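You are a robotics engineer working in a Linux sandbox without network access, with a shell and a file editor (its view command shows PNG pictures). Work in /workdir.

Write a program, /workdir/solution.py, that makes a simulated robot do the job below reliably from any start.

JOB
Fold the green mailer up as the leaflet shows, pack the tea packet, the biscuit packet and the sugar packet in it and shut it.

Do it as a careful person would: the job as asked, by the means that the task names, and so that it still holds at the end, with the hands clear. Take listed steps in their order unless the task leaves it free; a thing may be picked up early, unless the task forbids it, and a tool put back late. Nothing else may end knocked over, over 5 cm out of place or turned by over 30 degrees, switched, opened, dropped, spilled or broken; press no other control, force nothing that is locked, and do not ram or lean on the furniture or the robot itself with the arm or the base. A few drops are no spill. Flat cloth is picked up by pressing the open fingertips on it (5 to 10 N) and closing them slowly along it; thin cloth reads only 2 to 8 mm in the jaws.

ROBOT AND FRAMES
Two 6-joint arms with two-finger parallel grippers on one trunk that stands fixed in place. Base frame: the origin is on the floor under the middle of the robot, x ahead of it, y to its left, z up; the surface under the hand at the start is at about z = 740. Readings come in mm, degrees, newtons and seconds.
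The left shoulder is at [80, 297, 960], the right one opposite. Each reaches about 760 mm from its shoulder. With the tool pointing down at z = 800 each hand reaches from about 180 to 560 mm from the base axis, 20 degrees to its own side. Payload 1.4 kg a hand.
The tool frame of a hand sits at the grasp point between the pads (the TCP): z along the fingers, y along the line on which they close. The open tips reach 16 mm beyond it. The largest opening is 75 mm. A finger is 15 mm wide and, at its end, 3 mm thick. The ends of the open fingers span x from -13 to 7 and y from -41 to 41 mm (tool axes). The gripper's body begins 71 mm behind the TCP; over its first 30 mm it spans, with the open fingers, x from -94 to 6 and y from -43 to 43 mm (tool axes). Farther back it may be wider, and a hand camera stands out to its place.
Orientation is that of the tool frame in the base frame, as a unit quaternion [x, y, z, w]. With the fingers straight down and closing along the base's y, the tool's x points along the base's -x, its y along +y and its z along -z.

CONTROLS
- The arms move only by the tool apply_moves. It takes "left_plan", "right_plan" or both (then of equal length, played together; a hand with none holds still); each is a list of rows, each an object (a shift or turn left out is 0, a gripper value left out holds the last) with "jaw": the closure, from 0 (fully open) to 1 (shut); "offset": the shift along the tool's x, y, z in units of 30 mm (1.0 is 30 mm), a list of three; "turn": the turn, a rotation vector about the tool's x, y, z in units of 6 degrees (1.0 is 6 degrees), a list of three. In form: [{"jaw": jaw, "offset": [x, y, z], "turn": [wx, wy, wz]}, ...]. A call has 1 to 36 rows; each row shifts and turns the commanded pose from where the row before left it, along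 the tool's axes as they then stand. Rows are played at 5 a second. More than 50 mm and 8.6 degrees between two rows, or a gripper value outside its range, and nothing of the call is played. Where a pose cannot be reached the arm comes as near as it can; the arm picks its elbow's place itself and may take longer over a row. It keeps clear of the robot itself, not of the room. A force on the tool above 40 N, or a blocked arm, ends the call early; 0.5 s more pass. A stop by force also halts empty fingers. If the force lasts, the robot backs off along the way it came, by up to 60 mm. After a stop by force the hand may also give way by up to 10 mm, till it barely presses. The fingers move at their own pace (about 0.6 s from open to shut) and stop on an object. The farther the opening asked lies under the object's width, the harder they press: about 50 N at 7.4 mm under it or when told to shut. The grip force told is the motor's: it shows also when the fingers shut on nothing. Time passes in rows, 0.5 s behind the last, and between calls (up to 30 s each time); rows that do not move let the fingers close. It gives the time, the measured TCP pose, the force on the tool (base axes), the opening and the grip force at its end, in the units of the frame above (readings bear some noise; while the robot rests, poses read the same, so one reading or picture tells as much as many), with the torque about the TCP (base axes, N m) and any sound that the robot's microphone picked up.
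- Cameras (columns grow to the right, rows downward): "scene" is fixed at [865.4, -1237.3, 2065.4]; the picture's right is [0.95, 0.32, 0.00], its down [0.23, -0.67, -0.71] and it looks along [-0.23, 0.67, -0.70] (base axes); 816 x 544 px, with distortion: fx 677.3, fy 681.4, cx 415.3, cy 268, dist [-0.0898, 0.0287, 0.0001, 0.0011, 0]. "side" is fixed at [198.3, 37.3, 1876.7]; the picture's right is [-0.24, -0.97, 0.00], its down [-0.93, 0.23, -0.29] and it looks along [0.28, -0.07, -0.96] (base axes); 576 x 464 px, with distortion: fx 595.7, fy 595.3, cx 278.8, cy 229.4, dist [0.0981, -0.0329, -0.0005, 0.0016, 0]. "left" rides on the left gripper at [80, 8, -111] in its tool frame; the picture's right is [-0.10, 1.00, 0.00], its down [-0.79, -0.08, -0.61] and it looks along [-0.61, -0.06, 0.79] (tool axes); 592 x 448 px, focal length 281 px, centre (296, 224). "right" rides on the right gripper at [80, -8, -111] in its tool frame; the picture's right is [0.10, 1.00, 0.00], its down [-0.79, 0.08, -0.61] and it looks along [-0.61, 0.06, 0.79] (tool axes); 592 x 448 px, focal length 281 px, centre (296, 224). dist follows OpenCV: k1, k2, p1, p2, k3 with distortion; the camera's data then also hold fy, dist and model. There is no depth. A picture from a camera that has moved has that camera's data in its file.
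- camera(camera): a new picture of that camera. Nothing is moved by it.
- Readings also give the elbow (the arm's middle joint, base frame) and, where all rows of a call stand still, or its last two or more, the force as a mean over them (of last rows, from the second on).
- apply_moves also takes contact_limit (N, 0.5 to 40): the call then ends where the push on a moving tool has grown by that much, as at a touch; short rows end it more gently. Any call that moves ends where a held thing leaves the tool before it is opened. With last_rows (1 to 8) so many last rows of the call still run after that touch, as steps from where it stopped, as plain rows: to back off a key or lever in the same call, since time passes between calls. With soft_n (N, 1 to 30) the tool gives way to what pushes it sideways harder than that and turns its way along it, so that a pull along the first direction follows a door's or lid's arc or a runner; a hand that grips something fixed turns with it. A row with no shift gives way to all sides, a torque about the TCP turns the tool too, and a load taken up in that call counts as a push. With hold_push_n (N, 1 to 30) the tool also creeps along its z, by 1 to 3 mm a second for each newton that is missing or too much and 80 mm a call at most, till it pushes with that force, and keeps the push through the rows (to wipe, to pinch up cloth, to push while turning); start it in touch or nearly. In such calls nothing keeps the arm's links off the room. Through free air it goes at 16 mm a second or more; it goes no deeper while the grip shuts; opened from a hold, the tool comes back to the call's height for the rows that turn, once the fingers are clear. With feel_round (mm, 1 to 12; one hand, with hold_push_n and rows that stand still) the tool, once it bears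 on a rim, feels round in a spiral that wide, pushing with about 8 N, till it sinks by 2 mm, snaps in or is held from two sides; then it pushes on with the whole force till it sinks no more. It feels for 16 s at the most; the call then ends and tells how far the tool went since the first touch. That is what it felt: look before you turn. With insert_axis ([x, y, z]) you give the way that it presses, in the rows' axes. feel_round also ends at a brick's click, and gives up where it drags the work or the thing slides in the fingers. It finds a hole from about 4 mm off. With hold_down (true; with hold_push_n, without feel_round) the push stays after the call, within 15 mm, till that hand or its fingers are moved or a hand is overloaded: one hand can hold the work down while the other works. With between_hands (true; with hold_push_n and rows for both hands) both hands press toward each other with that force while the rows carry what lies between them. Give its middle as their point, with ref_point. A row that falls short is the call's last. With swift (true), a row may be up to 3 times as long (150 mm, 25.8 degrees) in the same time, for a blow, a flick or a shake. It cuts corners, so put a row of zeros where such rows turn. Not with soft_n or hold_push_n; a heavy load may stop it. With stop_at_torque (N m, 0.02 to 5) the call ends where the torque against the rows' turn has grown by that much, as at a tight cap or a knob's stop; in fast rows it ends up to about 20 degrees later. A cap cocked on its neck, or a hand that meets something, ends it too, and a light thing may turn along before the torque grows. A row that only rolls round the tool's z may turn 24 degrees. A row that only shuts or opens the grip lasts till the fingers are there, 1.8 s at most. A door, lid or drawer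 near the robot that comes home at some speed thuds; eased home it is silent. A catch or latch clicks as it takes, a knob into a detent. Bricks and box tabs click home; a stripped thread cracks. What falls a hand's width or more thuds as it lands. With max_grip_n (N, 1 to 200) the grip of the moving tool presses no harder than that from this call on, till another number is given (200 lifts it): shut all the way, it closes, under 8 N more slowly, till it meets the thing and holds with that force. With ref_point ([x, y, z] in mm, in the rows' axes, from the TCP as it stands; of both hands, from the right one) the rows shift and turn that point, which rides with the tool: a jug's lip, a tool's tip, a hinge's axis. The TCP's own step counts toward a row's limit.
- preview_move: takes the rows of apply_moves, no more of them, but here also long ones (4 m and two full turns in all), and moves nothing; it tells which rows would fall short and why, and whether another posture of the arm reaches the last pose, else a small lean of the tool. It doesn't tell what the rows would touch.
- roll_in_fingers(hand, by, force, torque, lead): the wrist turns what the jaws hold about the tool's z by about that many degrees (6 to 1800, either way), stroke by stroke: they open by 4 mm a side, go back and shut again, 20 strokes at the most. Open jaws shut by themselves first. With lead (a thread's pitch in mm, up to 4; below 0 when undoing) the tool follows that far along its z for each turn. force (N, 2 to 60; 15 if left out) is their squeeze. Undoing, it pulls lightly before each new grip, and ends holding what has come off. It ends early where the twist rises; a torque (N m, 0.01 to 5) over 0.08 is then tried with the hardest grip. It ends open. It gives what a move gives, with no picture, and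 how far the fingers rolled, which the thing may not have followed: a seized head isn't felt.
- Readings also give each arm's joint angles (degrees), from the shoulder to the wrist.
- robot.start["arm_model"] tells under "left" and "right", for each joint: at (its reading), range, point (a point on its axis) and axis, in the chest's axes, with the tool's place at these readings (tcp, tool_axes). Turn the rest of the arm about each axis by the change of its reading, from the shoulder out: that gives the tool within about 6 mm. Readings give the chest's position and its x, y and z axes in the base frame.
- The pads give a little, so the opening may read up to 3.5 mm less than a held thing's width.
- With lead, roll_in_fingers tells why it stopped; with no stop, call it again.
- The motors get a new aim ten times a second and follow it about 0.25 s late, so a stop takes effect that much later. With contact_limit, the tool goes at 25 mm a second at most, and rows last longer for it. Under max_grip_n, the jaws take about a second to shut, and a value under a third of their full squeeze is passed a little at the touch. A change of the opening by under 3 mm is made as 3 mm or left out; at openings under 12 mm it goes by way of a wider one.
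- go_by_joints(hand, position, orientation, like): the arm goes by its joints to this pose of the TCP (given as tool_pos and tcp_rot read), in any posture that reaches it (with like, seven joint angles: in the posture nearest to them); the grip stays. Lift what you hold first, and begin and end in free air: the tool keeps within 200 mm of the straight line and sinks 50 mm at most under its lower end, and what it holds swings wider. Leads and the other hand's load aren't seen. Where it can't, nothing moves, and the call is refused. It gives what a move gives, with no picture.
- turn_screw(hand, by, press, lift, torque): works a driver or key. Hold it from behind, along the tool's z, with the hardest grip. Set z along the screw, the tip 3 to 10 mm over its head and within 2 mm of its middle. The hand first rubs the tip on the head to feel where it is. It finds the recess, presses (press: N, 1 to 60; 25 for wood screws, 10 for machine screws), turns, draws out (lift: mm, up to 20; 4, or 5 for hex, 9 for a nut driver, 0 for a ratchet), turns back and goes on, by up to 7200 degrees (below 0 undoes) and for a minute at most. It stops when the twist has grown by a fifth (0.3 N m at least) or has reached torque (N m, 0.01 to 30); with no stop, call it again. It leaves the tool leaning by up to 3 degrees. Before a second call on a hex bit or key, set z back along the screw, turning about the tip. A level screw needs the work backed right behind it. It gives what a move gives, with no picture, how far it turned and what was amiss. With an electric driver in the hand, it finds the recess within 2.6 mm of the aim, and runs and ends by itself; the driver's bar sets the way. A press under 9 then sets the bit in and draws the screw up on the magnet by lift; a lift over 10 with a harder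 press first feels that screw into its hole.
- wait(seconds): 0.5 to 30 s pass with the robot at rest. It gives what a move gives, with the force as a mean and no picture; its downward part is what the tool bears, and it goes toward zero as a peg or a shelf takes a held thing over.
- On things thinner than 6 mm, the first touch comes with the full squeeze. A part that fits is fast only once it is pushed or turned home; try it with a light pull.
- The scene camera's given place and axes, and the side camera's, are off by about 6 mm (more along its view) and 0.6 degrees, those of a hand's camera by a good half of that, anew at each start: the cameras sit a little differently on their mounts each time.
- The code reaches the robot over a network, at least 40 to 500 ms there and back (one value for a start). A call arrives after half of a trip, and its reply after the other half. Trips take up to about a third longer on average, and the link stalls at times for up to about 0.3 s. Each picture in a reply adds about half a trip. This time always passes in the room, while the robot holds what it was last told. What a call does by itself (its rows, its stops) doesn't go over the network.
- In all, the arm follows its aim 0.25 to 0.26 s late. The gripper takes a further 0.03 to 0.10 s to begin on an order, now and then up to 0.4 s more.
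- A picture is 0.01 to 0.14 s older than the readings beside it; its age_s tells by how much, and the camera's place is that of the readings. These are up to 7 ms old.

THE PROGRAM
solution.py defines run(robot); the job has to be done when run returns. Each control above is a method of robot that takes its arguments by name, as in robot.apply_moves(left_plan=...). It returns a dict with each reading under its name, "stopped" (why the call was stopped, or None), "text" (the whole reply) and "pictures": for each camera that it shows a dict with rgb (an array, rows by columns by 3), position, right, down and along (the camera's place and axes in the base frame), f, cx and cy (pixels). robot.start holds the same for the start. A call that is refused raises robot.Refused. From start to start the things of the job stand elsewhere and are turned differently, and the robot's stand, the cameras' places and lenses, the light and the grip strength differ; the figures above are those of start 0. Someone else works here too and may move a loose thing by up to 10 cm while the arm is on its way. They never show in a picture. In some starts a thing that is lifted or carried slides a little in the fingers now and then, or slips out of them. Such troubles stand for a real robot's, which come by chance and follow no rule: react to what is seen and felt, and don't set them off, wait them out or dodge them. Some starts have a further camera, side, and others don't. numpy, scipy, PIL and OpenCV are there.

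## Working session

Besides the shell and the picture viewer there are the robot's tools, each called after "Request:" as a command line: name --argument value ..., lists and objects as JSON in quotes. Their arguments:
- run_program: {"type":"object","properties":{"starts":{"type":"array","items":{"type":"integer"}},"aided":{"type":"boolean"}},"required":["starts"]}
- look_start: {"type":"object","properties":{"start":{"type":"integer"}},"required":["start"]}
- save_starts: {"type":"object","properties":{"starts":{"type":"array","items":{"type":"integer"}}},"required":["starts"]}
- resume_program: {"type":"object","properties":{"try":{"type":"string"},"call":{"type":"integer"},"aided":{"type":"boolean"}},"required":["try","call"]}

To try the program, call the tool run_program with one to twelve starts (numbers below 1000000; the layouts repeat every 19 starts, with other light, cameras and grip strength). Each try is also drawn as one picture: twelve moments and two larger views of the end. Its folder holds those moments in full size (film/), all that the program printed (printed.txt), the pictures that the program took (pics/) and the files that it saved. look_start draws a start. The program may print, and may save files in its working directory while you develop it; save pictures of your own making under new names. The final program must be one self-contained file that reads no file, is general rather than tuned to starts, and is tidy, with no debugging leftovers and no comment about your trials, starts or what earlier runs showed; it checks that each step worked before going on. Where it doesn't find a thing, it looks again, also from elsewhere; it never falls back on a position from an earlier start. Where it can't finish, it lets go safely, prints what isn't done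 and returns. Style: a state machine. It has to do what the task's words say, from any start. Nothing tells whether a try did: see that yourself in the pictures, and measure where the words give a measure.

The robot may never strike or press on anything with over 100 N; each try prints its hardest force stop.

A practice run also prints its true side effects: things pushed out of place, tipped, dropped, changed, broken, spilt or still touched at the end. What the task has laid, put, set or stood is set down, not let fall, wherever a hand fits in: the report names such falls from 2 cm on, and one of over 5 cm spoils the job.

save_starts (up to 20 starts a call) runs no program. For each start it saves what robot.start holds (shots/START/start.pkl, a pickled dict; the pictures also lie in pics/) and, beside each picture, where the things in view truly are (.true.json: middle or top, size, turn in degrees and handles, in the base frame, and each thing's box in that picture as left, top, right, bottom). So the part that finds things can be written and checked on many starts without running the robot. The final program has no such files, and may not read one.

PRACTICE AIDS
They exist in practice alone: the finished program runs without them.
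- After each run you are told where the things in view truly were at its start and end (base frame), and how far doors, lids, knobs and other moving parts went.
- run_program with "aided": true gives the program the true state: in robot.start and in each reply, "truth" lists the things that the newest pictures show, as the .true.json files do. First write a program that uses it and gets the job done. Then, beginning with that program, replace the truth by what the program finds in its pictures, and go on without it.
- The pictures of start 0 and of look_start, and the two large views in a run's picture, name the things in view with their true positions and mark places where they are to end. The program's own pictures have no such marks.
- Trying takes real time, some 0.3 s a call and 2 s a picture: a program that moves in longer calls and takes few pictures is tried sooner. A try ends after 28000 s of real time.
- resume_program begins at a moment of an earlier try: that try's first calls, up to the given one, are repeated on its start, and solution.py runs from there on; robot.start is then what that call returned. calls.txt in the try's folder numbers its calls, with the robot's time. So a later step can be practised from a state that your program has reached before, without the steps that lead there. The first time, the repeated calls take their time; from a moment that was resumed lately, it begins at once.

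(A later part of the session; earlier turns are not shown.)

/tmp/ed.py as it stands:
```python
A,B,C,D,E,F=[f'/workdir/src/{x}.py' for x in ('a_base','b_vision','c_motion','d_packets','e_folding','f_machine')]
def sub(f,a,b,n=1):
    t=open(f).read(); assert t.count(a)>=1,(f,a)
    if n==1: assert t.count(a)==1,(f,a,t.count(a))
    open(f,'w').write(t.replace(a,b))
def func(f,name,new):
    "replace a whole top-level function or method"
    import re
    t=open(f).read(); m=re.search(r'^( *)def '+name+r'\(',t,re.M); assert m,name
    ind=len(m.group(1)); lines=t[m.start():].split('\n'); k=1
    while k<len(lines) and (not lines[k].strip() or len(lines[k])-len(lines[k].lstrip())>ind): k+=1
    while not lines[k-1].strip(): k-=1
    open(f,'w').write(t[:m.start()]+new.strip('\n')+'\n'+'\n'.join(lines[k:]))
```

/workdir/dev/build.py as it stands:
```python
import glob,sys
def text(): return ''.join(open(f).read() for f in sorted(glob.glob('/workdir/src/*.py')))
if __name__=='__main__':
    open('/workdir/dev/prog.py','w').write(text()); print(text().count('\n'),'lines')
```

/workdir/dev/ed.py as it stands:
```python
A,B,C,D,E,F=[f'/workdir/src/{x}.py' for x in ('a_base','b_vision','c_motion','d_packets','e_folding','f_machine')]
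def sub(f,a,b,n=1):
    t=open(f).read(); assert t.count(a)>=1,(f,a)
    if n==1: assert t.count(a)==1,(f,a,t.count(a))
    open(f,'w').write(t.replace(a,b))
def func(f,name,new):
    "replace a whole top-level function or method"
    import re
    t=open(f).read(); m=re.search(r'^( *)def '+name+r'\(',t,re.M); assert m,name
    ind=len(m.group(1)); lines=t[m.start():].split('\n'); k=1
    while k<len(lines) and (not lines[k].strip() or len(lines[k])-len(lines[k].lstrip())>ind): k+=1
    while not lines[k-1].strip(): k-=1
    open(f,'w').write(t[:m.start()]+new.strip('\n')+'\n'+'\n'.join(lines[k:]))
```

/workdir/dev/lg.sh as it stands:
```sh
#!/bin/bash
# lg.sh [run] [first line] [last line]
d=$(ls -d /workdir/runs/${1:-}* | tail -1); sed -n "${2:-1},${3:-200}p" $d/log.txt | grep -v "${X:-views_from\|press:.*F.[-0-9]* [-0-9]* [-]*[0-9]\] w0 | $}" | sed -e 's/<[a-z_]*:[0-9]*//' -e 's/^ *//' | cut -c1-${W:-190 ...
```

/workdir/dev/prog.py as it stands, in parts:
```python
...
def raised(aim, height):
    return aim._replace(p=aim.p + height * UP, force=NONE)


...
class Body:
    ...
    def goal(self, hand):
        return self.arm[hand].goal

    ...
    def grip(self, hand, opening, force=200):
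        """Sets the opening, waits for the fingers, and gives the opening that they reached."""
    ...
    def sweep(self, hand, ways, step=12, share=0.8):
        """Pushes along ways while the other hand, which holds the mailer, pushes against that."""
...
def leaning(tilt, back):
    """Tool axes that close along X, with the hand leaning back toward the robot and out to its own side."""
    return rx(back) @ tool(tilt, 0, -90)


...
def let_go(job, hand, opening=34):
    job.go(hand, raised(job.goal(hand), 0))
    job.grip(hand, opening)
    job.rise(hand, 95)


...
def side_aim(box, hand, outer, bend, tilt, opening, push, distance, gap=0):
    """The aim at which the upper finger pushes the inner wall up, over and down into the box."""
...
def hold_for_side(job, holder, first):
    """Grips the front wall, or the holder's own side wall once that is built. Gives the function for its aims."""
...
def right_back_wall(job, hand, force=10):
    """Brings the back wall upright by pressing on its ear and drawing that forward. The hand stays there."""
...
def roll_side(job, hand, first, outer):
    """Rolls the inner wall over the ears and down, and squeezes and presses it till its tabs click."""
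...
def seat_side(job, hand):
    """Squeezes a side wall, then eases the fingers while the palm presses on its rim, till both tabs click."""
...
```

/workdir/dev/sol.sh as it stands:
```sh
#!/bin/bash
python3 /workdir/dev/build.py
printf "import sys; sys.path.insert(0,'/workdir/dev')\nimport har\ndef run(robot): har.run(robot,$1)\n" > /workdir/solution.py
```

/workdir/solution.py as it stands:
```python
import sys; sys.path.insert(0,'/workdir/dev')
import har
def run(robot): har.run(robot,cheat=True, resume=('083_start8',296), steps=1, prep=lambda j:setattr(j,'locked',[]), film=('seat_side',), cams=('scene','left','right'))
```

View /workdir/tmp/a.png

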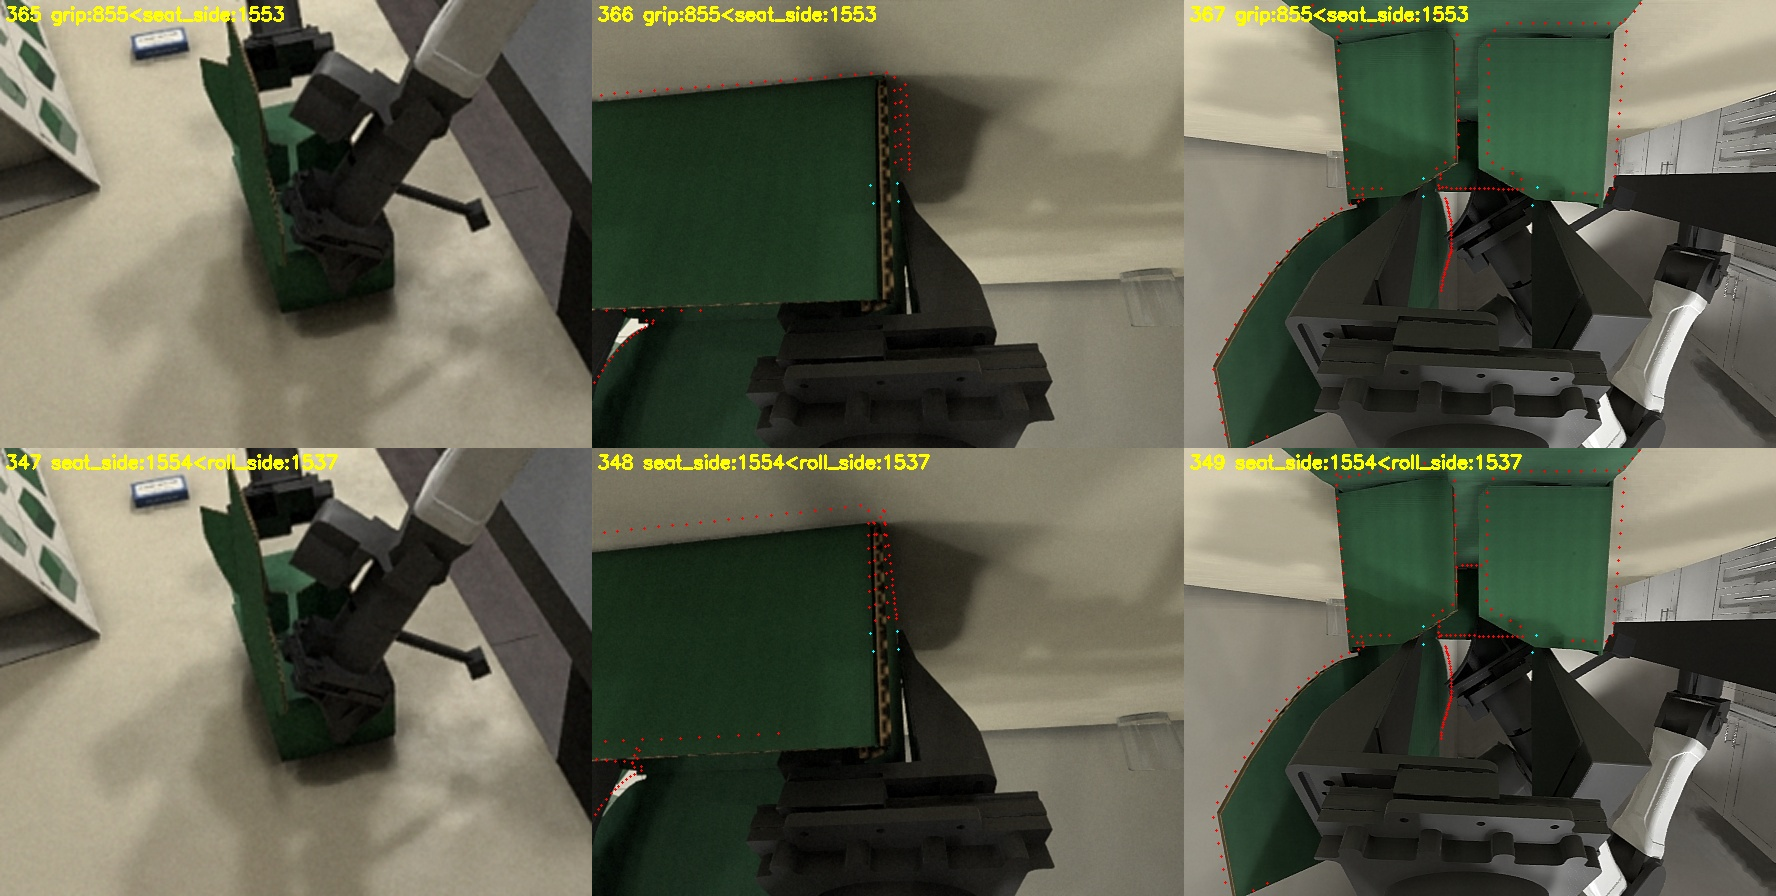

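```bash
cd /workdir; for r in 084 085; do echo == $r; W=170 dev/lg.sh $r | sed -n '20,48p'; done; for r in 057 059 061; do echo == $r; ls -d runs/$r*; grep -n -i "click" runs/$r*/log.txt runs/$r*/printed.txt 2>/dev/null | head -4 | cut -c1-200; done
```

```text
== 084
319 grip:855  l at[84 2 21] e[-6 -6 -4] F[-1 -1 3] w9 | Linne=117 back=81 box(410,8,743,-91,1)
321 seat_side:1551  l at[78 5 21] e[-5 -3 0] F[2 -3 15] w9 | box(412,8,742,-91,0)
322 grip:855  l at[79 4 18] e[-4 -4 -3] F[1 -2 14] w15 | Linne=110 Lrim=66 box(411,11,742,-91,0)
324 seat_side:1553  l at[77 4 16] e[-6 -4 -5] F[1 -1 23] w15 | Linne=105 Lrim=70
325 seat_side:1554  l at[84 3 19] e[1 -5 -2] F[0 -1 3] w15 | 
326 grip:855  l at[85 4 19] e[2 -4 -2] F[1 -2 0] w9 | Linne=111
328 seat_side:1551  l at[82 4 17] e[-4 -4 -4] F[-1 2 12] w9 | 
329 grip:855  l at[80 4 17] e[-5 -4 -4] F[-1 2 14] w14 | Linne=107
331 seat_side:1553  l at[77 3 14] e[-8 -5 -7] F[-1 -2 27] w15 | 
332 seat_side:1554  l at[84 4 19] e[-1 -4 -2] F[-1 -2 3] w14 | 
333 grip:855  l at[85 4 19] e[0 -4 -2] F[1 0 0] w9 | Linne=111
334 wait 0.5 w9,0 | box(413,11,742,-91,0)
335 seat_side:1551  l at[82 5 17] e[-4 -3 -4] F[-1 1 14] w8 | 
336 grip:855  l at[81 5 17] e[-5 -3 -4] F[-2 1 12] w14 | Linne=107
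338 seat_side:1553  l at[78 3 11] e[-8 -5 -10] F[0 0 27] w14 | 
339 seat_side:1554  l at[86 5 20] e[0 -3 -1] F[1 0 -1] w15 | box(412,14,741,-92,0)
340 let_go:1405  l at[88 6 21] e[2 -2 0] F[0 0 -2] w15 | box(414,15,742,-92,0)
341 grip:855  l at[87 4 19] e[1 -4 -2] F[2 -1 2] w34 | Linne=101 Lrim=59 box(414,24,741,-93,0)
343 rise:866  l at[89 3 94] e[4 -5 -1] F[1 0 -2] w34 | fron=88 Linne=99 Lrim=56 box(406,31,791,-92,20)
LOOK 2.4s 352 conf 0.05 box (320.0, 166.0, 963.0, -90.0, 42) err [ 425.1 -372.5] -82.2 | fron=84(+3) back=82(-13) Loute=90(+6) Lrim=62(-57) Linne=118(-113) LFear=90 LBear
GIVEUP side_walls GiveUp('the mailer is not in a shape that can be recognised')
END 352 t 706 18:34:44 {'find the flat mailer': 1, 'put the tea packet aside': 1, 'put the biscuit packet aside': 1, 'put the sugar packet aside': 1, 'move the blank into
== 085
319 right_back_wall:1515  r at[72 8 85] e[0 0 -1] F[0 -3 1] w60 | 
320 right_back_wall:1517  r at[69 12 77] e[-3 4 7] F[2 -2 14] w60 | RBear=78
321 right_back_wall:1518  r at[66 -1 75] e[-6 4 7] F[1 0 11] w60 | back=91
322 grip:855  l at[85 2 20] e[-5 -6 -5] F[0 0 3] w16 | Linne=112 Lrim=62 Loute=90 RBear=81
324 seat_side:1548  l at[80 1 17] e[-5 -7 -4] F[3 -1 17] w16 | Linne=105 Lrim=70
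325 grip:855  l at[79 2 17] e[-5 -6 -4] F[3 -1 16] w14 | 
327 grip:855  l at[79 2 17] e[-5 -6 -4] F[3 -2 17] w16 | Linne=103
329 seat_side:1548  l at[78 0 14] e[-7 -8 -7] F[2 1 22] w15 | 
330 grip:855  l at[78 0 14] e[-7 -8 -7] F[1 0 24] w15 | Linne=104
332 grip:855  l at[78 0 14] e[-7 -8 -7] F[1 0 24] w14 | 
334 seat_side:1548  l at[76 -1 13] e[-9 -9 -8] F[-1 1 25] w17 | 
335 grip:855  l at[77 -1 13] e[-7 -9 -8] F[4 -2 28] w13 | Linne=106
337 wait 0.5 w12.6,60.3 | Linne=107
338 grip:855  l at[76 -1 12] e[-9 -9 -9] F[0 1 27] w16 | 
340 seat_side:1548  l at[75 -2 10] e[-9 -10 -11] F[0 2 29] w16 | 
341 grip:855  l at[78 -2 10] e[-6 -10 -11] F[3 1 31] w9 | Linne=110 RBear=82
343 let_go:1405  l at[87 -1 19] e[3 -9 -2] F[4 -2 1] w9 | 
344 grip:855  l at[83 5 20] e[-2 -3 -1] F[2 -3 2] w75 | Linne=90 Lrim=56 Loute=88
346 rise:866  l at[88 7 96] e[3 -1 1] F[-1 0 -1] w75 | fron=88 Linne=65 LFear=85 Lrim=41 Route=3 Loute=51 Lwing=-1 RBear=77 box(413,19,746,-91,3)
347 let_go:1405  r at[66 -5 75] e[-6 0 7] F[0 0 -2] w60 | Route=0 LBear=82 RBear=69 box(413,19,741,-91,0)
348 grip:855  r at[69 -6 70] e[-3 -1 2] F[0 -4 2] w60 | Loute=50
350 rise:866  r at[69 -1 100] e[-3 4 5] F[-1 0 -2] w60 | lid=-1
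LOOK 0.9s 353 conf 0.88 box (413.0, 19.0, 741.0, -91.0, 0) err [-6.2 -4.8] 0.5 | fron?=88 back?=91(-7) Loute=49 Lrim=41(+10) Linne=65(-11) LFear=84 LBear=82 RFear=84 RBea
END 353 t 703 18:42:52 {'find the flat mailer': 1, 'put the tea packet aside': 1, 'put the biscuit packet aside': 1, 'put the sugar packet aside': 1, 'move the blank into
== 057
runs/057_start12
runs/057_start12/printed.txt:15:  ! heard: click, click
== 059
runs/059_start12
runs/059_start12/printed.txt:35:  ! heard: click, click
== 061
runs/061_start12
runs/061_start12/printed.txt:14:  ! heard: click, click
```

```bash
cd /workdir; sed -n 1,22p runs/057_start12/printed.txt | cut -c1-220; echo; sed -n 18,42p runs/059_start12/printed.txt | cut -c1-220; echo; sed -n 1,20p runs/061_start12/printed.txt | cut -c1-220
```

```text
| [404.0, -2.0, 741.0] -89.0 0 innerL=104
217 centre l at[ 87.1 -14.4  36.3] e[-1.8 -3.9 -1.7] F[ 0.4 -2.9  1.2] w15 | [405.0, -1.0, 741.0] -90.0 0 
218 deep l at[86.1  0.7 22.5] e[-4.5 -3.  -1.5] F[ 0.4 -0.   2.1] w15 | [410.0, -2.0, 741.0] -93.0 0 fearR=84 front=89 topL=71 bearR=77
8.9
221 down 8 l at[90.3  2.8 21.5] e[-1.1 -0.4  1.5] F[ 0.  -1.7 14.4] w9 | [412.0, -3.0, 741.0] -92.0 0 front=87 innerL=106 topL=74 bearR=76
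74.4 105.7 89.9
222 down 15 l at[89.4  2.7 21.4] e[-2.  -0.5  1.4] F[-0.  -3.1 18.6] w9 | [412.0, -3.0, 741.0] -92.0 0 
74.4 105.7 89.9
223 down 22 l at[90.5  1.5 19.7] e[-1.  -1.7 -0.3] F[-0.5 -2.5 24.9] w9 | [412.0, -3.0, 741.0] -92.0 0 
74.4 105.7 89.9
224 down 29 l at[92.  -1.  14.7] e[ 0.6 -4.2 -5.3] F[-1.3 -3.1 30.3] w9 | [412.0, -3.0, 741.0] -92.0 0 
75.1 105.1 89.9
225 down 35 l at[92.3 -1.  13.5] e[ 0.9 -4.3 -6.5] F[-0.3 -4.5 35.6] w9 | [412.0, -3.0, 741.0] -92.0 0 innerL=101 topL=79
78.9 101.4 89.9
  ! heard: click, click
227 easy l at[89.5  3.6 21.8] e[-2.   0.4  1.8] F[ 2.2 -5.3  7.1] w9 | [412.0, -3.0, 741.0] -92.0 0 innerL=100 topL=80
| [412.0, -3.0, 742.0] -92.0 0 topL=79
SAVED p call 230

212 sweep l at[74.3  5.9 54.6] e[-13.4  -4.2  -3.1] F[ 2.2 -2.1  2.5] w64 212 sweep r at[70.7 -9.3 61.1] e[ 0.9 -0.9 -6.9] F[-0.4 -1.5  8.3] w60 | [402.0, -1.0, 741.0] -89.0 0 innerL=50 topL=70
213 sweep l at[73.4  4.8 41.9] e[-15.1  -3.8  -2.8] F[ 2.1 -2.   2.8] w64 213 sweep r at[70.4 -9.2 61.4] e[ 0.6 -0.7 -6.6] F[ 0.6 -1.6  7.8] w60 | [402.0, -1.0, 741.0] -89.0 0 innerL=61 topL=71 outerL=90 back=91
214 sweep l at[72.5  3.1 30.8] e[-19.2  -4.   -2.4] F[ 2.3 -1.5  1.9] w56 214 sweep r at[70.4 -9.2 61.4] e[ 0.6 -0.7 -6.6] F[-0.  -0.9  7.3] w60 | [402.0, -1.0, 741.0] -89.0 0 innerL=69 topL=73
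216 in l at[82.1  4.8 20.7] e[-15.6  -4.4  -4.3] F[-1.5 -0.4  2.7] w30 | [402.0, -3.0, 741.0] -89.0 0 innerL=82 topL=80 outerL=89
9.2
SAVED pinl call 219
8.9
222 down 8 l at[89.7  5.3 19.7] e[-0.3 -1.7 -1.3] F[ 1.7 -5.5 10.8] w9 | [402.0, -6.0, 741.0] -91.0 0 innerL=110 topL=70 outerL=90
69.6
223 down 14 l at[89.4  5.8 19.5] e[-0.5 -1.2 -1.5] F[ 1.9 -4.7 16.9] w9 | [402.0, -6.0, 741.0] -91.0 0 
69.7
224 down 20 l at[89.   6.5 19.4] e[-1.  -0.5 -1.6] F[ 1.3 -4.1 21.8] w9 | [402.0, -6.0, 741.0] -91.0 0 
69.7
225 down 26 l at[90.3  4.4 15.1] e[ 0.3 -2.6 -5.9] F[ 0.5 -4.7 24.8] w9 | [402.0, -6.0, 741.0] -91.0 0 innerL=109 topL=71
70.9
226 down 32 l at[91.5  3.  12.6] e[ 1.5 -4.  -8.4] F[ 1.9 -7.2 31.3] w9 | [402.0, -6.0, 741.0] -91.0 0 innerL=106 topL=74
74.5
  ! heard: click, click
227 down 36 l at[92.3  3.1 11.2] e[ 2.3 -3.9 -9.8] F[ 1.  -8.5 34.3] w9 | [402.0, -6.0, 741.0] -91.0 0 innerL=100 topL=80
79.8
228 easy l at[89.9  6.9 19.5] e[-0.1 -0.1 -1.5] F[ 1.4 -1.4  0.1] w9 | [402.0, -6.0, 741.0] -91.0 0 
{'fearR': 85.1, 'front': 90.4, 'outerR': 0.1, 'innerL': 100.5, 'topR': 0.9, 'topL': 78.8, 'fearL': 89.5, 'innerR': 0.1, 'outerL': 89.7, 'bearR': 73.7, 'back': 91.0, 'bearL': 89.5, 'wingL': -1.3, 'lid': -9.7, 'wingR': 0.1
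SAVED sl call 231

234 straddle l at[89.4 -6.3 39.5] e[-0.6 -1.3 -2.5] F[ 0.1 -0.4  1.2] w40 | [402.0, -6.0, 741.0] -91.0 0 topL=79
8.9
237 tilt l at[95.1 -8.3 40.2] e[-1.7 -1.3 -1.5] F[-1.   2.5 -0.3] w9 | [404.0, -4.0, 760.0] -91.0 11 topL=80 back=90
239 under r at[215.4   4.4  23.2] e[ 1.4  0.4 -1.8] F[ 2.3  3.4 -2.4] w0 | [404.0, -4.0, 760.0] -91.0 11 outerR=2
241 lower l at[87.6 -9.3 39.1] e[-2.3 -2.3 -2.9] F[ 1.1 -0.8  8.5] w9 | [404.0, -6.0, 743.0] -91.0 1 outerR=13 topR=11 innerR=10 back=89
242 sweep r at[206.4  15.7  58. ] e[ 1.5 -1.5 -2.5] F[ 2.8  2.6 -3.2] w64 242 sweep l at[88.3 -9.1 39.1] e[-1.6 -2.1 -2.9] F[ 1.  -0.2 11.2] w9 | [404.0, -6.0, 743.0] -91.0 1 outerR=36 innerR=9 back=86
243 sweep r at[120.2  12.7 104.1] e[-0.9 -4.4 -3.8] F[ 1.6  1.1 -2.5] w64 243 sweep l at[87.9 -8.9 39.4] e[-2.  -1.9 -2.6] F[ 1.  -1.2 10.8] w9 | [404.0, -6.0, 742.0] -91.0 0 fearR=89 outerR=87 topR=6 innerR=6 bearR=89
244 sweep r at[91.3  6.1 93.3] e[ 3.9 -7.5 -8.1] F[ 3.6 -2.6  1.4] w64 244 sweep l at[87.6 -9.1 39.4] e[-2.4 -2.1 -2.6] F[ 1.4 -0.2 12.6] w9 | [404.0, -6.0, 742.0] -91.0 0 outerR=90 topR=40 innerR=13 bearR=90
245 sweep r at[84.   3.8 76.4] e[-4.3 -7.1 -4.2] F[ 2.5 -2.1  2.3] w64 245 sweep l at[87.9 -9.1 38.8] e[-2.1 -2.1 -3.2] F[ 2.5 -0.5 10.5] w9 | [404.0, -6.0, 741.0] -91.0 0 topR=70
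246 sweep r at[72.2  1.7 54.9] e[-9.8 -7.4 -2.8] F[ 1.6 -2.   2.3] w64 246 sweep l at[88.  -9.1 38.8] e[-2.  -2.1 -3.2] F[ 2.6 -2.  11.1] w9 | [404.0, -6.0, 741.0] -91.0 0 topR=99 innerR=11
247 sweep r at[66.8  1.4 33.8] e[-19.1  -4.6   0.6] F[ 2.5 -2.2  2. ] w56 247 sweep l at[87.8 -9.4 38.7] e[-2.1 -2.4 -3.3] F[ 1.5 -1.6 10.6] w9 | [404.0, -6.0, 741.0] -91.0 0 innerR=32
249 in r at[81.6  3.1 23.1] e[-8.5 -3.4 -1.9] F[-1.3  0.6  2.3] w30 | [404.0, -6.0, 741.0] -90.0 0 innerR=60
9.7
  ! heard: click, click
SAVED pinr call 258
9.2
261 down 20 r at[88.8  2.5 10.1] e[  1.8  -7.5 -10.9] F[ 0.3 -2.4 16.5] w9 | [403.0, -1.0, 741.0] -89.0 0 front=90 topR=84 topL=78 innerR=96
84.2
262 down 28 r at[89.4  2.1  8.1] e[  2.4  -8.  -12.9] F[-1.2 -2.3 23.7] w9 | [403.0, -1.0, 742.0] -89.0 0 topR=90 innerR=90
90.2
```

```bash
cd /workdir; sed -n 1,18p runs/059_start12/printed.txt | cut -c1-260; grep -n "max_grip_n\|def " dev/steps.py | tail -40
```

```text
185 straddle r at[ 46.6 -64.5  42.4] e[ 1.6 -1.5 -0.9] F[-0.7 -0.4  1.2] w44 | [399.0, 8.0, 741.0] -90.0 0 
2.4
189 tilt r at[ 53.6 -54.9  57.3] e[ 4.3  0.4 -4. ] F[-1.5  1.1 -1.6] w2 | [401.0, 3.0, 760.0] -91.0 9 front=92 outerR=8 back=82
191 under l at[219.    2.2  22.8] e[ 0.9  2.  -2.2] F[ 2.3  2.8 -3.1] w0 | [401.0, 2.0, 760.0] -91.0 9 outerL=2
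193 lower r at[ 46.2 -57.1  41.4] e[ 3.2  1.4 -2.1] F[ 0.  -1.  16.5] w2 | [400.0, 5.0, 742.0] -91.0 0 front=90 innerL=7 topL=8 outerL=13
194 sweep l at[204.1  15.9  57.1] e[-0.8 -1.2 -3.4] F[ 2.6  2.7 -2.3] w64 194 sweep r at[ 43.6 -58.1  42. ] e[ 0.5  0.4 -1.5] F[ 0.3  0.  17.7] w2 | [400.0, 5.0, 742.0] -91.0 0 innerL=8 topL=9 outerL=37
195 sweep l at[117.9  16.1 104.7] e[-3.2 -0.9 -3.2] F[ 1.   2.6 -0.8] w64 195 sweep r at[ 43.6 -57.9  42. ] e[ 0.5  0.6 -1.5] F[ 2.3 -0.1 17.4] w2 | [400.0, 5.0, 742.0] -91.0 0 innerL=6 topL=6 fearL=89 outerL=88 back=77 bearL=89
196 sweep l at[90.2 10.7 92.9] e[ 2.7 -2.9 -8.5] F[ 3.2 -2.5  1.4] w64 196 sweep r at[ 43.7 -58.2  41.6] e[ 0.7  0.4 -1.8] F[ 1.   0.4 17.8] w2 | [400.0, 5.0, 741.0] -91.0 0 innerL=13 topL=43 outerL=90 bearL=92
201 let go r at[ 40.6 -57.5 106.6] e[-0.4  0.9  3.1] F[-0.   0.5 -1.3] w36 | [400.0, 1.0, 741.0] -91.0 0 innerL=11
   settle r [-1.3 -0.3 -1.7]
   settle r [4.1 0.8 1.9]
206 on ear r at[71.4  2.4 66.6] e[ 0.3 -4.3 -3.4] F[ 2.4 -3.6 14.6] w60 | [400.0, 0.0, 742.0] -90.0 0 innerL=10 bearL=90
207 draw r at[69.9 -9.9 60.9] e[ 0.2 -0.4 -7.1] F[0.5 2.7 8. ] w60 | [402.0, -1.0, 741.0] -89.0 0 bearR=74 wingL=-3
SAVED hl call 208
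209 sweep l at[87.4 10.2 87.8] e[-4.8 -3.1 -2.7] F[ 3.3 -2.   1.8] w64 209 sweep r at[70.7 -9.7 60.9] e[ 0.9 -1.3 -7.1] F[ 0.9 -2.9  7.6] w60 | [402.0, -1.0, 741.0] -89.0 0 innerL=12 topL=55
210 sweep l at[86.2  9.9 81.9] e[-9.7 -2.3  1.5] F[ 2.3 -1.9  4.5] w64 210 sweep r at[ 70.8 -10.1  60.7] e[ 1.  -1.6 -7.3] F[ 0.5 -2.5  7. ] w60 | [402.0, -1.0, 741.0] -89.0 0 topL=65 wingL=-1
211 sweep l at[85.1  9.4 69.6] e[-6.4 -2.   0.7] F[ 3.4 -2.2  4.9] w64 211 sweep r at[70.6 -9.3 61.1] e[ 0.9 -0.8 -6.9] F[-0.1 -0.5  7. ] w60 | [402.0, -1.0, 741.0] -89.0 0 innerL=34 topL=68
212 sweep l at[74.3  5.9 54.6] e[-13.4  -4.2  -3.1] F[ 2.2 -2.1  2.5] w64 212 sweep r at[70.7 -9.3 61.1] e[ 0.9 -0.9 -6.9] F[-0.4 -1.5  8.3] w60 | [402.0, -1.0, 741.0] -89.0 0 innerL=50 topL=70
95:def flip(b):
97:    def S(al,f,y=-100,w=w,x=100,o=FORK):
103:    def T(al,w,y=-100):
110:def back(b):
114:    def S(t,f,x=55):
123:def front(b):
132:def sweep(b,h,ways,tag='sweep',step=12,share=.8):
137:def front2(b,o=(55,-75,-90)):
143:def wall_aim(box,h,x,angle,r=52,w=30,force=NONE,lift=0,tilt=0,lean=None):
146:def slide(b,centre,yaw,h=R,x=35):
154:def tween(table,t): return tuple(np.interp(t,[k for k,_ in table],[v[i] for _,v in table]) for i in range(3))
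155:def ear(b,h,name,top=135,wait=5):
157:    def S(t,f,gap=0,x=131,lean=None):
167:def ears(b,h):
171:def leaning(tilt,back): return rx(back)@tool(tilt,0,-90)
172:def wall_pose(c1,beta): return dict(outerR=c1,topR=beta/2,innerR=beta/2)
174:def roll_aim(b,h,c1,beta,tilt,w,f,box,gap=0,y=6,r=45,down=.4):
181:def pry_side(b,h,w=36):
188:    def E(beta,n,t):
192:def raise_side(b,h,w=36):
200:def roll_side(b,h):
206:def gather(b,h,force=10):
214:def tilted(box,g,pitch,roll):
217:def take_front(b,g,x=45,tilt=36):
221:def draw_back(b,h,force=10,w=60):
226:def take_side(b,g):
230:def side(b,h,first=True):
252:def seat(b,h):
259:def pack(b,name,level,tilt=27):
267:def rest(b,h): go(b,h,[raised(b.arm[h].goal,max(0,140-b.box.of(h,b.arm[h].goal)[2])),ROOM.aim(h,(290,330,190),(15,0,-60))],step=40,turn=8)
269:def hold_front(b,g,x=40,down=14):
273:def let_go(b,g,w=32,lift=60):
275:def wing(b,h,top=162,wait=3):
278:    def S(t,tilt,w,f,gap=0,x=None):
286:def tuck_aim(box,h,t,lid,back,w=0,r=38,x=50,tilt=60,out=0,push=0,shear=0):
289:def tuck(b,h=R,top=94,wait=20):
297:def close(b,h=R,x=10,r=46,rb=32):
299:    def S(lid,t,lean,w,f,gap=0):
301:    def W(lid,t=111,opening=0,lean=None,push=None):
306:    go(b,h,[a._replace(p=a.p+box.B@[-SIDE[h]*70,0,0]),a],step=30,turn=8,opts={'max_grip_n':10}); b.settle(h,3)
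```

```bash
cd /workdir; grep -n "STATE\|LOOK" runs/083_start8/log.txt | tail -14 | cut -c1-250; W=200 dev/lg.sh 083_start8 1 400 | grep -n "raise_side\|hold_for\|take_wall" | tail -24
```

```text
176:STATE square_up call 211 t 428 clock 17:39:00
178:  LOOK 0.5s 214 conf 0.98 box (407.0, 15.0, 741.0, -90.0, 0) err [-5.9 -5.4] -0.2 | fron?=87 back?=76 LFear=-11 LBear=-12 RBear?=-12 Rwing=-23
179:STATE ears call 214 t 432 clock 17:39:07
200:STATE ears call 241 t 489 clock 17:40:40
202:  LOOK 1.0s 244 conf 0.95 box (408.0, 15.0, 741.0, -90.0, 0) err [-6.7 -3.6] -0.1 | fron?=84 back?=82 LFear=-11 LBear?=-12 RFear=84 RBear=75 Rwing=-23
223:STATE ears call 268 t 551 clock 17:42:09
225:  LOOK 1.0s 271 conf 0.94 box (410.0, 16.0, 741.0, -90.0, 0) err [-6.9 -6.2] -0.2 | fron?=81 back?=82 LFear=82 LBear=69 RFear=84 RBear=75 Rwing=-22
226:STATE side_walls call 271 t 556 clock 17:42:17
242:STATE side_walls call 288 t 599 clock 17:43:32
244:  LOOK 0.9s 291 conf 0.94 box (411.0, 14.0, 741.0, -91.0, 0) err [-5.4 -5.3] -0.2 | fron?=88 back?=72 Loute=48 LFear=84 LBear=71 RFear=84 RBear?=75 Rwing=-22
250:STATE side_walls call 296 t 615 clock 17:43:54
252:  LOOK 0.3s 299 conf 0.93 box (413.0, 14.0, 741.0, -90.0, 0) err [-5.8 -5.1] -0.2 | fron?=88 back?=84 Loute=41 LFear=83 LBear=79 RFear=84 RBear?=74 Rwing=-22
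285:STATE side_walls call 336 t 689 clock 17:46:30
289:  LOOK 2.5s 345 conf 0.06 box (324.0, 165.0, 964.0, -90.0, 42) err [ 426.3 -378.3] -73.8 | fron=85(+3) back=82(-18) Loute=90 Lrim=60(-54) Linne=120(-115) LFear=90 LBear=90 RFear=84 RBear=74 Rwing?=-22
137:201 take_wall:1394  r at[35 -60 122] e[0 2 -2] F[-2 -5 0] w45 | Rwing=-23
138:202 take_wall:1396  r at[34 -61 45] e[-1 1 -3] F[1 1 2] w45 | 
190:272 raise_side:1485  l at[287 3 90] e[2 -3 0] F[-2 -2 1] w0 | 
191:273 take_wall:1394  r at[45 -66 116] e[0 -1 -2] F[2 -3 0] w44 | 
192:274 take_wall:1396  r at[45 -65 42] e[0 0 -1] F[0 -1 1] w44 | 
194:277 raise_side:1493  r at[55 -55 58] e[2 0 -3] F[-1 2 -1] w2 | Route=8 back=80 box(412,10,761,-91,9)
195:278 raise_side:1494  l at[215 5 23] e[3 -1 -2] F[1 2 -2] w0 | fron=92
196:279 raise_side:1495  r at[43 -57 44] e[-2 2 1] F[2 0 19] w2 | Linne=7 Lrim=8 Route=1 Loute=13 box(411,14,742,-91,0)
197:280 raise_side:1497  l at[207 13 58] e[2 -4 -3] F[4 3 -1] w63 r at[43 -58 44] e[-2 2 1] F[2 -1 19] w2 | fron=90 Linne=9 LFear=84 Lrim=10 Loute=34
198:281 raise_side:1497  l at[120 13 105] e[-1 -4 -3] F[1 3 0] w63 r at[43 -58 44] e[-2 2 1] F[4 0 19] w2 | Linne=6 LFear=89 Lrim=7 Loute=86 LBear=88
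199:282 raise_side:1498  l at[103 11 103] e[2 -5 -5] F[3 0 -2] w63 r at[43 -58 44] e[-2 2 1] F[4 0 18] w2 | Linne=12 Lrim=15 Loute=90 LBear=91
201:284 raise_side:1500  l at[241 15 92] e[1 -2 1] F[0 1 -2] w63 r at[43 -57 44] e[-2 2 1] F[2 -1 19] w2 | Linne=1 LFear=87 Lrim=1 Loute=48 LBear=72 back=72
215:301 take_wall:1394  r at[45 -62 117] e[0 -1 -1] F[2 -2 0] w44 | 
216:302 take_wall:1396  r at[46 -62 42] e[1 -1 -2] F[0 0 1] w44 | 
```

```bash
cd /workdir; sed -n 206,258p dev/steps.py | cut -c1-260; grep -l "gather" runs/05*/printed.txt runs/06*/printed.txt; sed -n 1,22p runs/058*/printed.txt | cut -c1-230
```

```text
def gather(b,h,force=10):
    box=b.box; A=lambda y,z,roll,f=NONE:box.aim(h,(72,y,z),(60,-5,roll),70,f)
    go(b,h,[box.aim(h,(130,-15,140),(45,-15,0),70),A(0,95,8)],step=35,turn=8); go(b,h,A(-3,80,8),step=12); b.settle(h)
    for s in (1,-1):
        go(b,h,[A(-3*s,80,8*s),A(-3*s,68,8*s),A(-3*s,69,8*s,(0,0,-force))],step=8,tag='on ear'); go(b,h,A(4*s,68,8*s,(0,1.5*s,-force)),step=3,hold=2,tag='draw')
        if s>0: go(b,h,[A(4,69,8),A(4,82,8)],tag='off')
    b.pic('scene','gather')

def tilted(box,g,pitch,roll):
    m=-SIDE[g]; Rm=rx(-pitch)@ry(m*roll); piv=np.array([93*m,59,0.]); return Frame(box.c+box.B@(piv-Rm@piv),box.B@Rm)
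SIDEWAY=((20,8,55,0,1),(28,12,55,30,1.2),(38,15,55,64,1.2),(52,18,52,64,1.2),(66,22,45,64,1.5),(80,28,38,64,2),(90,40,30,64,3.2),(90,52,25,64,3),(90,68,20,64,3),(90,85,16,64,3.5),(90,105,14,64,4),(90,120,10,64,4),(90,135,5,64,4),(90,150,0,56,4))
def take_front(b,g,x=45,tilt=36):
    box=b.box; t=b.ang.get('front',87); A=lambda fr,t=t,**k:wall_aim(fr,g,x,t,lean=90,r=42,tilt=tilt,**k)
    go(b,g,A(box,w=44,lift=80),step=40,turn=8); go(b,g,A(box,w=44),step=15,tag='straddle',hold=1)
    print(shut(b,g,0,40)); return A
def draw_back(b,h,force=10,w=60):
    box=b.box; A=lambda y,z,f=NONE:box.aim(h,(72,y,z),(60,-5,-8),w,f); above=box.aim(h,(120,-15,135),(45,-15,0),w)
    go(b,h,[above,A(2,100)],step=35,turn=8); go(b,h,A(8,86),step=12); b.settle(h)
    go(b,h,[A(8,70),A(8,70,(0,0,-force))],step=8,tag='on ear'); go(b,h,A(-5,68,(0,-2,-force)),step=3,hold=2,tag='draw')
    go(b,h,[A(-5,69),A(-5,88),above],tag='off')
def take_side(b,g):
    box=b.box; A=lambda fr,t=0,w=0,lift=0,force=NONE:fr.aim(g,(90,-5,42+lift),leaning(0,22),w,np.array(force)*[0,0,1])
    go(b,g,A(box,w=40,lift=80),step=40,turn=8); go(b,g,A(box,w=40),step=15,tag='straddle',hold=1)
    print(shut(b,g,0,40)); return A
def side(b,h,first=True):
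    g=OTHER[h]; box=b.box; o=leaning(55,18); E=lambda x,z:box.aim(h,(x,6,z),o,0)
    go(b,h,E(285,90),step=40,turn=8)
    A=take_front(b,g) if first else take_side(b,g); T=lambda u:A(tilted(box,g,5*u*first,(10 if first else 12)*u),89,w=0)
    go(b,g,[T(0),T(.5),T(1)],step=10,turn=3,tag='tilt'); b.pic('scene','tilt'+h)
    go(b,h,[E(280,28),E(255,25),E(212,25)],step=15,tag='under'); b.pic('scene','under'+h)
    go(b,g,[T(.5),T(0),A(box,89,w=0,force=(0,0,-16 if first else -8))],step=10,turn=3,tag='lower')
    box=b.box; S=lambda k,r=45:roll_aim(b,h,*k,box,r=r)
    sweep(b,h,[[S(k) for k in SIDEWAY[i:j]] for i,j in ((0,3),(3,6))],step=7)
    if first:
        sweep(b,h,[[S((90,28,34,64,2.5))],[S(k[:4]+(0,)) for k in SIDEWAY[5:1:-1]]],step=12,tag='ears in')
        go(b,g,A(box,89,w=0)); shut(b,g,36); go(b,g,A(box,89,w=36,lift=60),tag='let go'); draw_back(b,g)
        b.pic('scene','half'+h); box=b.box; A=take_front(b,g); go(b,g,A(box,88,w=0,force=(0,0,-16)))
        sweep(b,h,[[S(k) for k in SIDEWAY[3:6]]],step=10)
    sweep(b,h,[[S(k) for k in SIDEWAY[6:8]]],step=7)
    way=[S(k[:4]+(k[4]*45/r,),r) for k,r in zip(SIDEWAY[8:14],(38,32,35,40,47,52))]
    sweep(b,h,[way[:2],way[2:4],way[4:]],step=7,share=.5)
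    b.pic('scene','roll'+h); P=lambda z,w,f:box.aim(h,(90,8,z),leaning(0,34),w,f)
    go(b,h,[P(28,44,(-2,0,-4)),P(25,30,(-2,0,-4))],step=4,hold=2,tag='in')
    go(b,g,b.arm[g].goal._replace(force=NONE)); shut(b,g,36); b.clicks=0
    print(shut(b,h,0,30)); rise(b,g,130); seat(b,h)
    rise(b,h,130); print(b.ang)
def seat(b,h):
    box=b.box; A=lambda f,y=0,back=34:box.aim(h,(90,8+y,21),leaning(0,back),0,(0,.1*f,-f))
    print(shut(b,h,0,4))
    for f in (24,30,34,36,36,38):
        go(b,h,[A(f),A(f,2),A(f,-2),A(f)],tag=f'down {f}',hold=2); print(b.ang['top'+h[0].upper()])
        if b.clicks>=2: break
    shut(b,h,30); go(b,h,A(0)._replace(w=30),tag='easy')
185 straddle r at[ 46.6 -64.5  42.4] e[ 1.6 -1.5 -0.9] F[-0.4 -0.2  1.7] w44 | [399.0, 8.0, 741.0] -90.0 0 
2.4
189 tilt r at[ 53.3 -54.9  57.4] e[ 4.1  0.3 -3.8] F[-1.6  1.3 -1.6] w2 | [401.0, 3.0, 760.0] -91.0 9 front=92 outerR=8 back=82
191 under l at[217.8 -14.5  22.6] e[ 1.1  2.3 -2.4] F[ 2.1  2.4 -3.2] w0 | [400.0, 3.0, 760.0] -91.0 9 
193 lower r at[ 46.5 -56.8  42. ] e[ 3.5  1.7 -1.5] F[-1.  -1.2 16. ] w2 | [400.0, 5.0, 742.0] -91.0 0 front=90 innerL=6 topL=7 outerL=13
194 sweep l at[202.9  -7.8  56.5] e[-1.8 -2.9 -2.9] F[ 1.8 -0.9 -3.5] w64 194 sweep r at[ 43.8 -59.4  41.8] e[ 0.8  0.1 -1.7] F[ 1.3 -0.1 15.6] w2 | [401.0, 5.0, 742.0] -91.0 0 innerL=7 topL=8 outerL=38
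195 sweep l at[118.7  -9.  101.2] e[-2.  -2.1 -4.2] F[ 1.3 -0.1 -2. ] w64 195 sweep r at[ 43.3 -59.1  42.1] e[ 0.3  0.5 -1.4] F[ 2.1 -0.6 16.8] w2 | [401.0, 5.0, 741.0] -91.0 0 innerL=6 topL=6 fearL=89 outerL=87 back=77 bearL=89
196 sweep l at[ 90.1 -12.7  91.2] e[ 3.4 -4.2 -7.9] F[ 2.8 -0.  -0.1] w64 196 sweep r at[ 43.3 -59.   42.1] e[ 0.3  0.5 -1.4] F[ 1.9 -1.1 16.2] w2 | [401.0, 5.0, 741.0] -91.0 0 innerL=13 topL=42 outerL=90 bearL=92
201 let go r at[ 38.9 -60.  106. ] e[-0.   1.1  2.5] F[ 0.9 -0.2 -1.6] w36 | [402.0, 0.0, 741.0] -90.0 0 innerL=10 topL=42
204 on ear r at[71.6  3.8 65.9] e[ 1.6 -4.2 -4.1] F[ 0.4 -3.5 13.2] w60 | [402.0, -2.0, 742.0] -90.0 0 innerL=9 topL=40 bearR=75 bearL=92
205 draw r at[ 70.1 -10.6  59.2] e[ 2.4 -1.2 -8.8] F[1.1 1.6 7.5] w60 | [404.0, -4.0, 742.0] -88.0 0 innerL=8 topL=38 bearR=71 bearL=90 wingL=-3
SAVED hl call 206
207 sweep l at[ 89.5 -10.3  87.2] e[-1.7 -5.5 -3.9] F[0.6 2.5 1.6] w64 207 sweep r at[ 66.6 -12.8  57.7] e[  1.   -4.3 -10.3] F[ 1.9 -3.   7.6] w60 | [403.0, -6.0, 741.0] -87.0 0 innerL=12 topL=52 bearR=74 wingL=-2
208 sweep l at[ 86.  -10.7  77.2] e[-0.8 -5.3 -3.1] F[ 2.2 -0.1  5.3] w64 208 sweep r at[ 66.6 -12.7  57.7] e[  1.   -4.3 -10.3] F[ 0.1 -2.9  7.3] w60 | [403.0, -6.0, 741.0] -87.0 0 innerL=18 topL=66 wingL=-1
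209 sweep l at[81.  -9.3 63.3] e[-5.  -3.4 -1.2] F[2.4 0.9 4.8] w64 209 sweep r at[ 66.6 -12.7  57.7] e[  1.   -4.3 -10.3] F[ 1.4 -2.8  7.9] w60 | [403.0, -6.0, 741.0] -87.0 0 innerL=41 topL=68
210 sweep l at[ 77.5 -11.1  53.2] e[-12.1  -4.5  -1. ] F[ 1.6 -2.2  1.5] w64 210 sweep r at[ 66.5 -12.   58.1] e[ 0.8 -3.6 -9.9] F[ 1.1 -2.4  8.2] w60 | [403.0, -6.0, 741.0] -87.0 0 innerL=51 topL=70 bearR=74
211 sweep l at[ 81.2 -11.7  42.7] e[-15.1  -4.4  -2.9] F[ 0.7 -1.7  2.7] w64 211 sweep r at[ 65.9 -12.5  58.1] e[ 0.2 -4.1 -9.9] F[ 1.  -2.4  7.6] w60 | [403.0, -6.0, 741.0] -87.0 0 innerL=65 topL=71 outerL=90 back=91
212 sweep l at[ 81.8 -12.9  37.3] e[-18.9  -3.7  -1.6] F[ 1.6 -2.1  3.5] w56 212 sweep r at[ 66.7 -13.9  57.6] e[  0.1  -4.4 -10.4] F[ 0.9 -1.9  6.8] w60 | [404.0, -5.0, 741.0] -87.0 0 innerL=67 topL=78 outerL=88
214 in l at[ 85.6 -14.5  24.4] e[-13.1  -3.5  -5.6] F[-0.6 -0.7  2.6] w30 | [404.0, -3.0, 741.0] -88.0 0 innerL=83 topL=81 bearR=73
13.2
| [404.0, -3.0, 741.0] -88.0 0 fearR=84 innerL=106 topL=70 outerL=90 bearR=74
SAVED sl call 219
```

```bash
cd /workdir; cat > /tmp/e1.py <<'E'
import sys; sys.path.insert(0,'/workdir/dev')
from ed import *
func(E,'roll_side','''def roll_side(job, hand, first, outer):
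    """Rolls the inner wall over the ears and down, and squeezes and presses it till its tabs click."""
    box, holder = job.box, OTHER[hand]
    ways = SIDE_WAY[2:][SIDE_WAY[2:, 0] >= min(outer - 12, 80)]
    job.fly({hand: side_aim(box, hand, 38, 15, 55, 64, 0, 110, -30)})
    hold = hold_for_side(job, holder, first)
    job.go(holder, hold(down=16 if first else 8, angle=88))
    job.go(hand, [side_aim(box, hand, 38, 15, 55, 64, 0, 90, 15), side_aim(box, hand, *ways[0, :4], 0, 45, 15)], step=20)
    aims = [side_aim(box, hand, *way) for way in ways]
    job.sweep(hand, [aims[:-8], aims[-8:-6]], step=7)
    if first:
        let_go(job, holder, 36)
        right_back_wall(job, holder)
        job.go(holder, job.goal(holder)._replace(w=44), hold=2)
    job.sweep(hand, [aims[-6:-4], aims[-4:-2], aims[-2:]], step=7, share=0.5)
    job.go(hand, [box.aim(hand, (90, 8, z), leaning(0, 34), opening, (-2, 0, -4)) for z, opening in ((28, 44), (25, 30))],
           step=4, hold=2)
    seat_side(job, hand)
    let_go(job, hand, 34 if hand in job.locked else 75)
    let_go(job, holder, 60 if first else 36)
''')
func(E,'seat_side','''def seat_side(job, hand):
    """Holds a side wall lightly together and presses on its rim with the palm till both tabs click."""
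    def at(force):
        return job.box.aim(hand, (90, 8, 21), leaning(0, 34), 7.5, force * np.array([-0.02, 0.1, -1]))

    job.clicks = 0
    job.go(hand, raised(job.goal(hand), 0))
    job.grip(hand, 7.5)
    for force in (8, 16, 22, 28, 33, 37, 41):
        if job.clicks >= 2:
            break
        job.go(hand, at(force), hold=2)
    if job.clicks >= 2:
        job.locked.append(hand)
''')
E
python3 /tmp/e1.py; dev/sol.sh "cheat=True, resume=('083_start8',296), steps=1, prep=lambda j:setattr(j,'locked',[]), film=('roll_side',), cams=('scene','left','right')"
```

```text
1890 lines
```

Request:
resume_program --try "083_start8" --call 296 --aided true

```text
start 8: the program ran to its end; ended at 695 s after 110 calls; force stops 0; side effects: none; picture: runs/087_start8/film.png
truly, at the start (base frame, mm): green mailer middle [398.0, 77.0, 741.0], turned -67.0 degrees; tea packet middle [440.0, 499.0, 748.0], turned -164.0 degrees; green mailer inside top [402.0, 78.0, 743.0], turned -67.0 degrees; biscuit packet middle [335.0, 408.0, 748.0], turned 163.0 degrees; sugar packet middle [503.0, -230.0, 748.0], turned -144.0 degrees; green mailer front wall middle [311.0, 39.0, 741.0], turned to -0.0 degrees (shut 90.0, open 0.0); green mailer right front ear middle [358.0, -67.0, 741.0], turned to -0.0 degrees (shut 90.0, open 0.0); green mailer left inner wall middle [315.0, 269.0, 741.0], turned to 0.0 degrees (shut 90.0, open 0.0); green mailer left front ear middle [266.0, 146.0, 741.0], turned to -0.0 degrees (shut 90.0, open 0.0); green mailer left wall top middle [331.0, 233.0, 741.0], turned to 0.0 degrees (shut 90.0, open 0.0); green mailer right outer wall middle [450.0, -43.0, 741.0], turned to -0.0 degrees (shut 90.0, open 0.0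); green mailer left outer wall middle [347.0, 196.0, 741.0], turned to -0.0 degrees (shut 90.0, open 0.0); green mailer right wall top middle [465.0, -79.0, 741.0], turned to 0.0 degrees (shut 90.0, open 0.0); green mailer left back ear middle [438.0, 221.0, 741.0], turned to 0.0 degrees (shut 90.0, open 0.0); green mailer right inner wall middle [481.0, -115.0, 741.0], turned to 0.0 degrees (shut 90.0, open 0.0); green mailer back wall middle [486.0, 115.0, 741.0], turned to -0.0 degrees (shut 90.0, open 0.0)
truly, at the end (base frame, mm): green mailer middle [424.0, -60.0, 741.0], turned -99.0 degrees; tea packet middle [523.0, 452.0, 748.0], turned -179.0 degrees; green mailer inside top [428.0, -61.0, 743.0], turned -99.0 degrees; biscuit packet middle [368.0, 454.0, 748.0], turned -180.0 degrees; sugar packet middle [519.0, -409.0, 748.0], turned 179.0 degrees; green mailer right front ear middle [371.0, -148.0, 781.0], turned to 80.4 degrees (shut 90.0, open 0.0); green mailer right lid wing middle [492.0, -179.0, 870.0], turned to -22.4 degrees (shut 90.0, open 0.0); green mailer left inner wall middle [445.0, 72.0, 839.0], turned to 9.4 degrees (shut 90.0, open 0.0); green mailer right back ear middle [447.0, -165.0, 779.0], turned to 68.5 degrees (shut 90.0, open 0.0); green mailer tuck flap middle [509.0, -74.0, 960.0], turned to 0.0 degrees (shut 90.0, open 0.0); green mailer right outer wall middle [404.0, -189.0, 742.0], turned to 0.0 degrees (shut 90.0, open 0.0); green mailer right wall top middle [398.0, -228.0, 742.0], turned to 0.4 degrees (shut 90.0, open 0.0); green mailer front wall middle [360.0, -50.0, 777.0], turned to 79.8 degrees (shut 90.0, open 0.0); green mailer lid middle [498.0, -72.0, 871.0], turned to 0.1 degrees (shut 90.0, open 0.0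); green mailer left wall top middle [446.0, 78.0, 801.0], turned to 41.0 degrees (shut 90.0, open 0.0); green mailer right inner wall middle [392.0, -267.0, 742.0], turned to 0.4 degrees (shut 90.0, open 0.0)
truly, parts that move: green mailer front wall turns from 90 (shut) to 0 (open) degrees: -0 at the start, -0 to 92.3 on the way, 79.8 at the end; green mailer right front ear turns from 90 (shut) to 0 (open) degrees: -0 at the start, -0 to 84.3 on the way, 80.4 at the end; green mailer left inner wall turns from 90 (shut) to 0 (open) degrees: 0 at the start, 0 to 22.8 on the way, 9.4 at the end; green mailer left front ear turns from 90 (shut) to 0 (open) degrees: -0 at the start, -0 to 90 on the way, 83.1 at the end; green mailer left wall top turns from 90 (shut) to 0 (open) degrees: 0 at the start, 0 to 73.3 on the way, 41 at the end; green mailer right outer wall turns from 90 (shut) to 0 (open) degrees: -0 at the start, -0 to 0.2 on the way, 0 at the end; green mailer left outer wall turns from 90 (shut) to 0 (open) degrees: -0 at the start, -0 to 90.4 on the way, 49.7 at the end; green mailer right wall top turns from 90 (shut) to 0 (open) degrees: 0 at the start, 0 to 0.7 on the way, 0.4 at the end
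```

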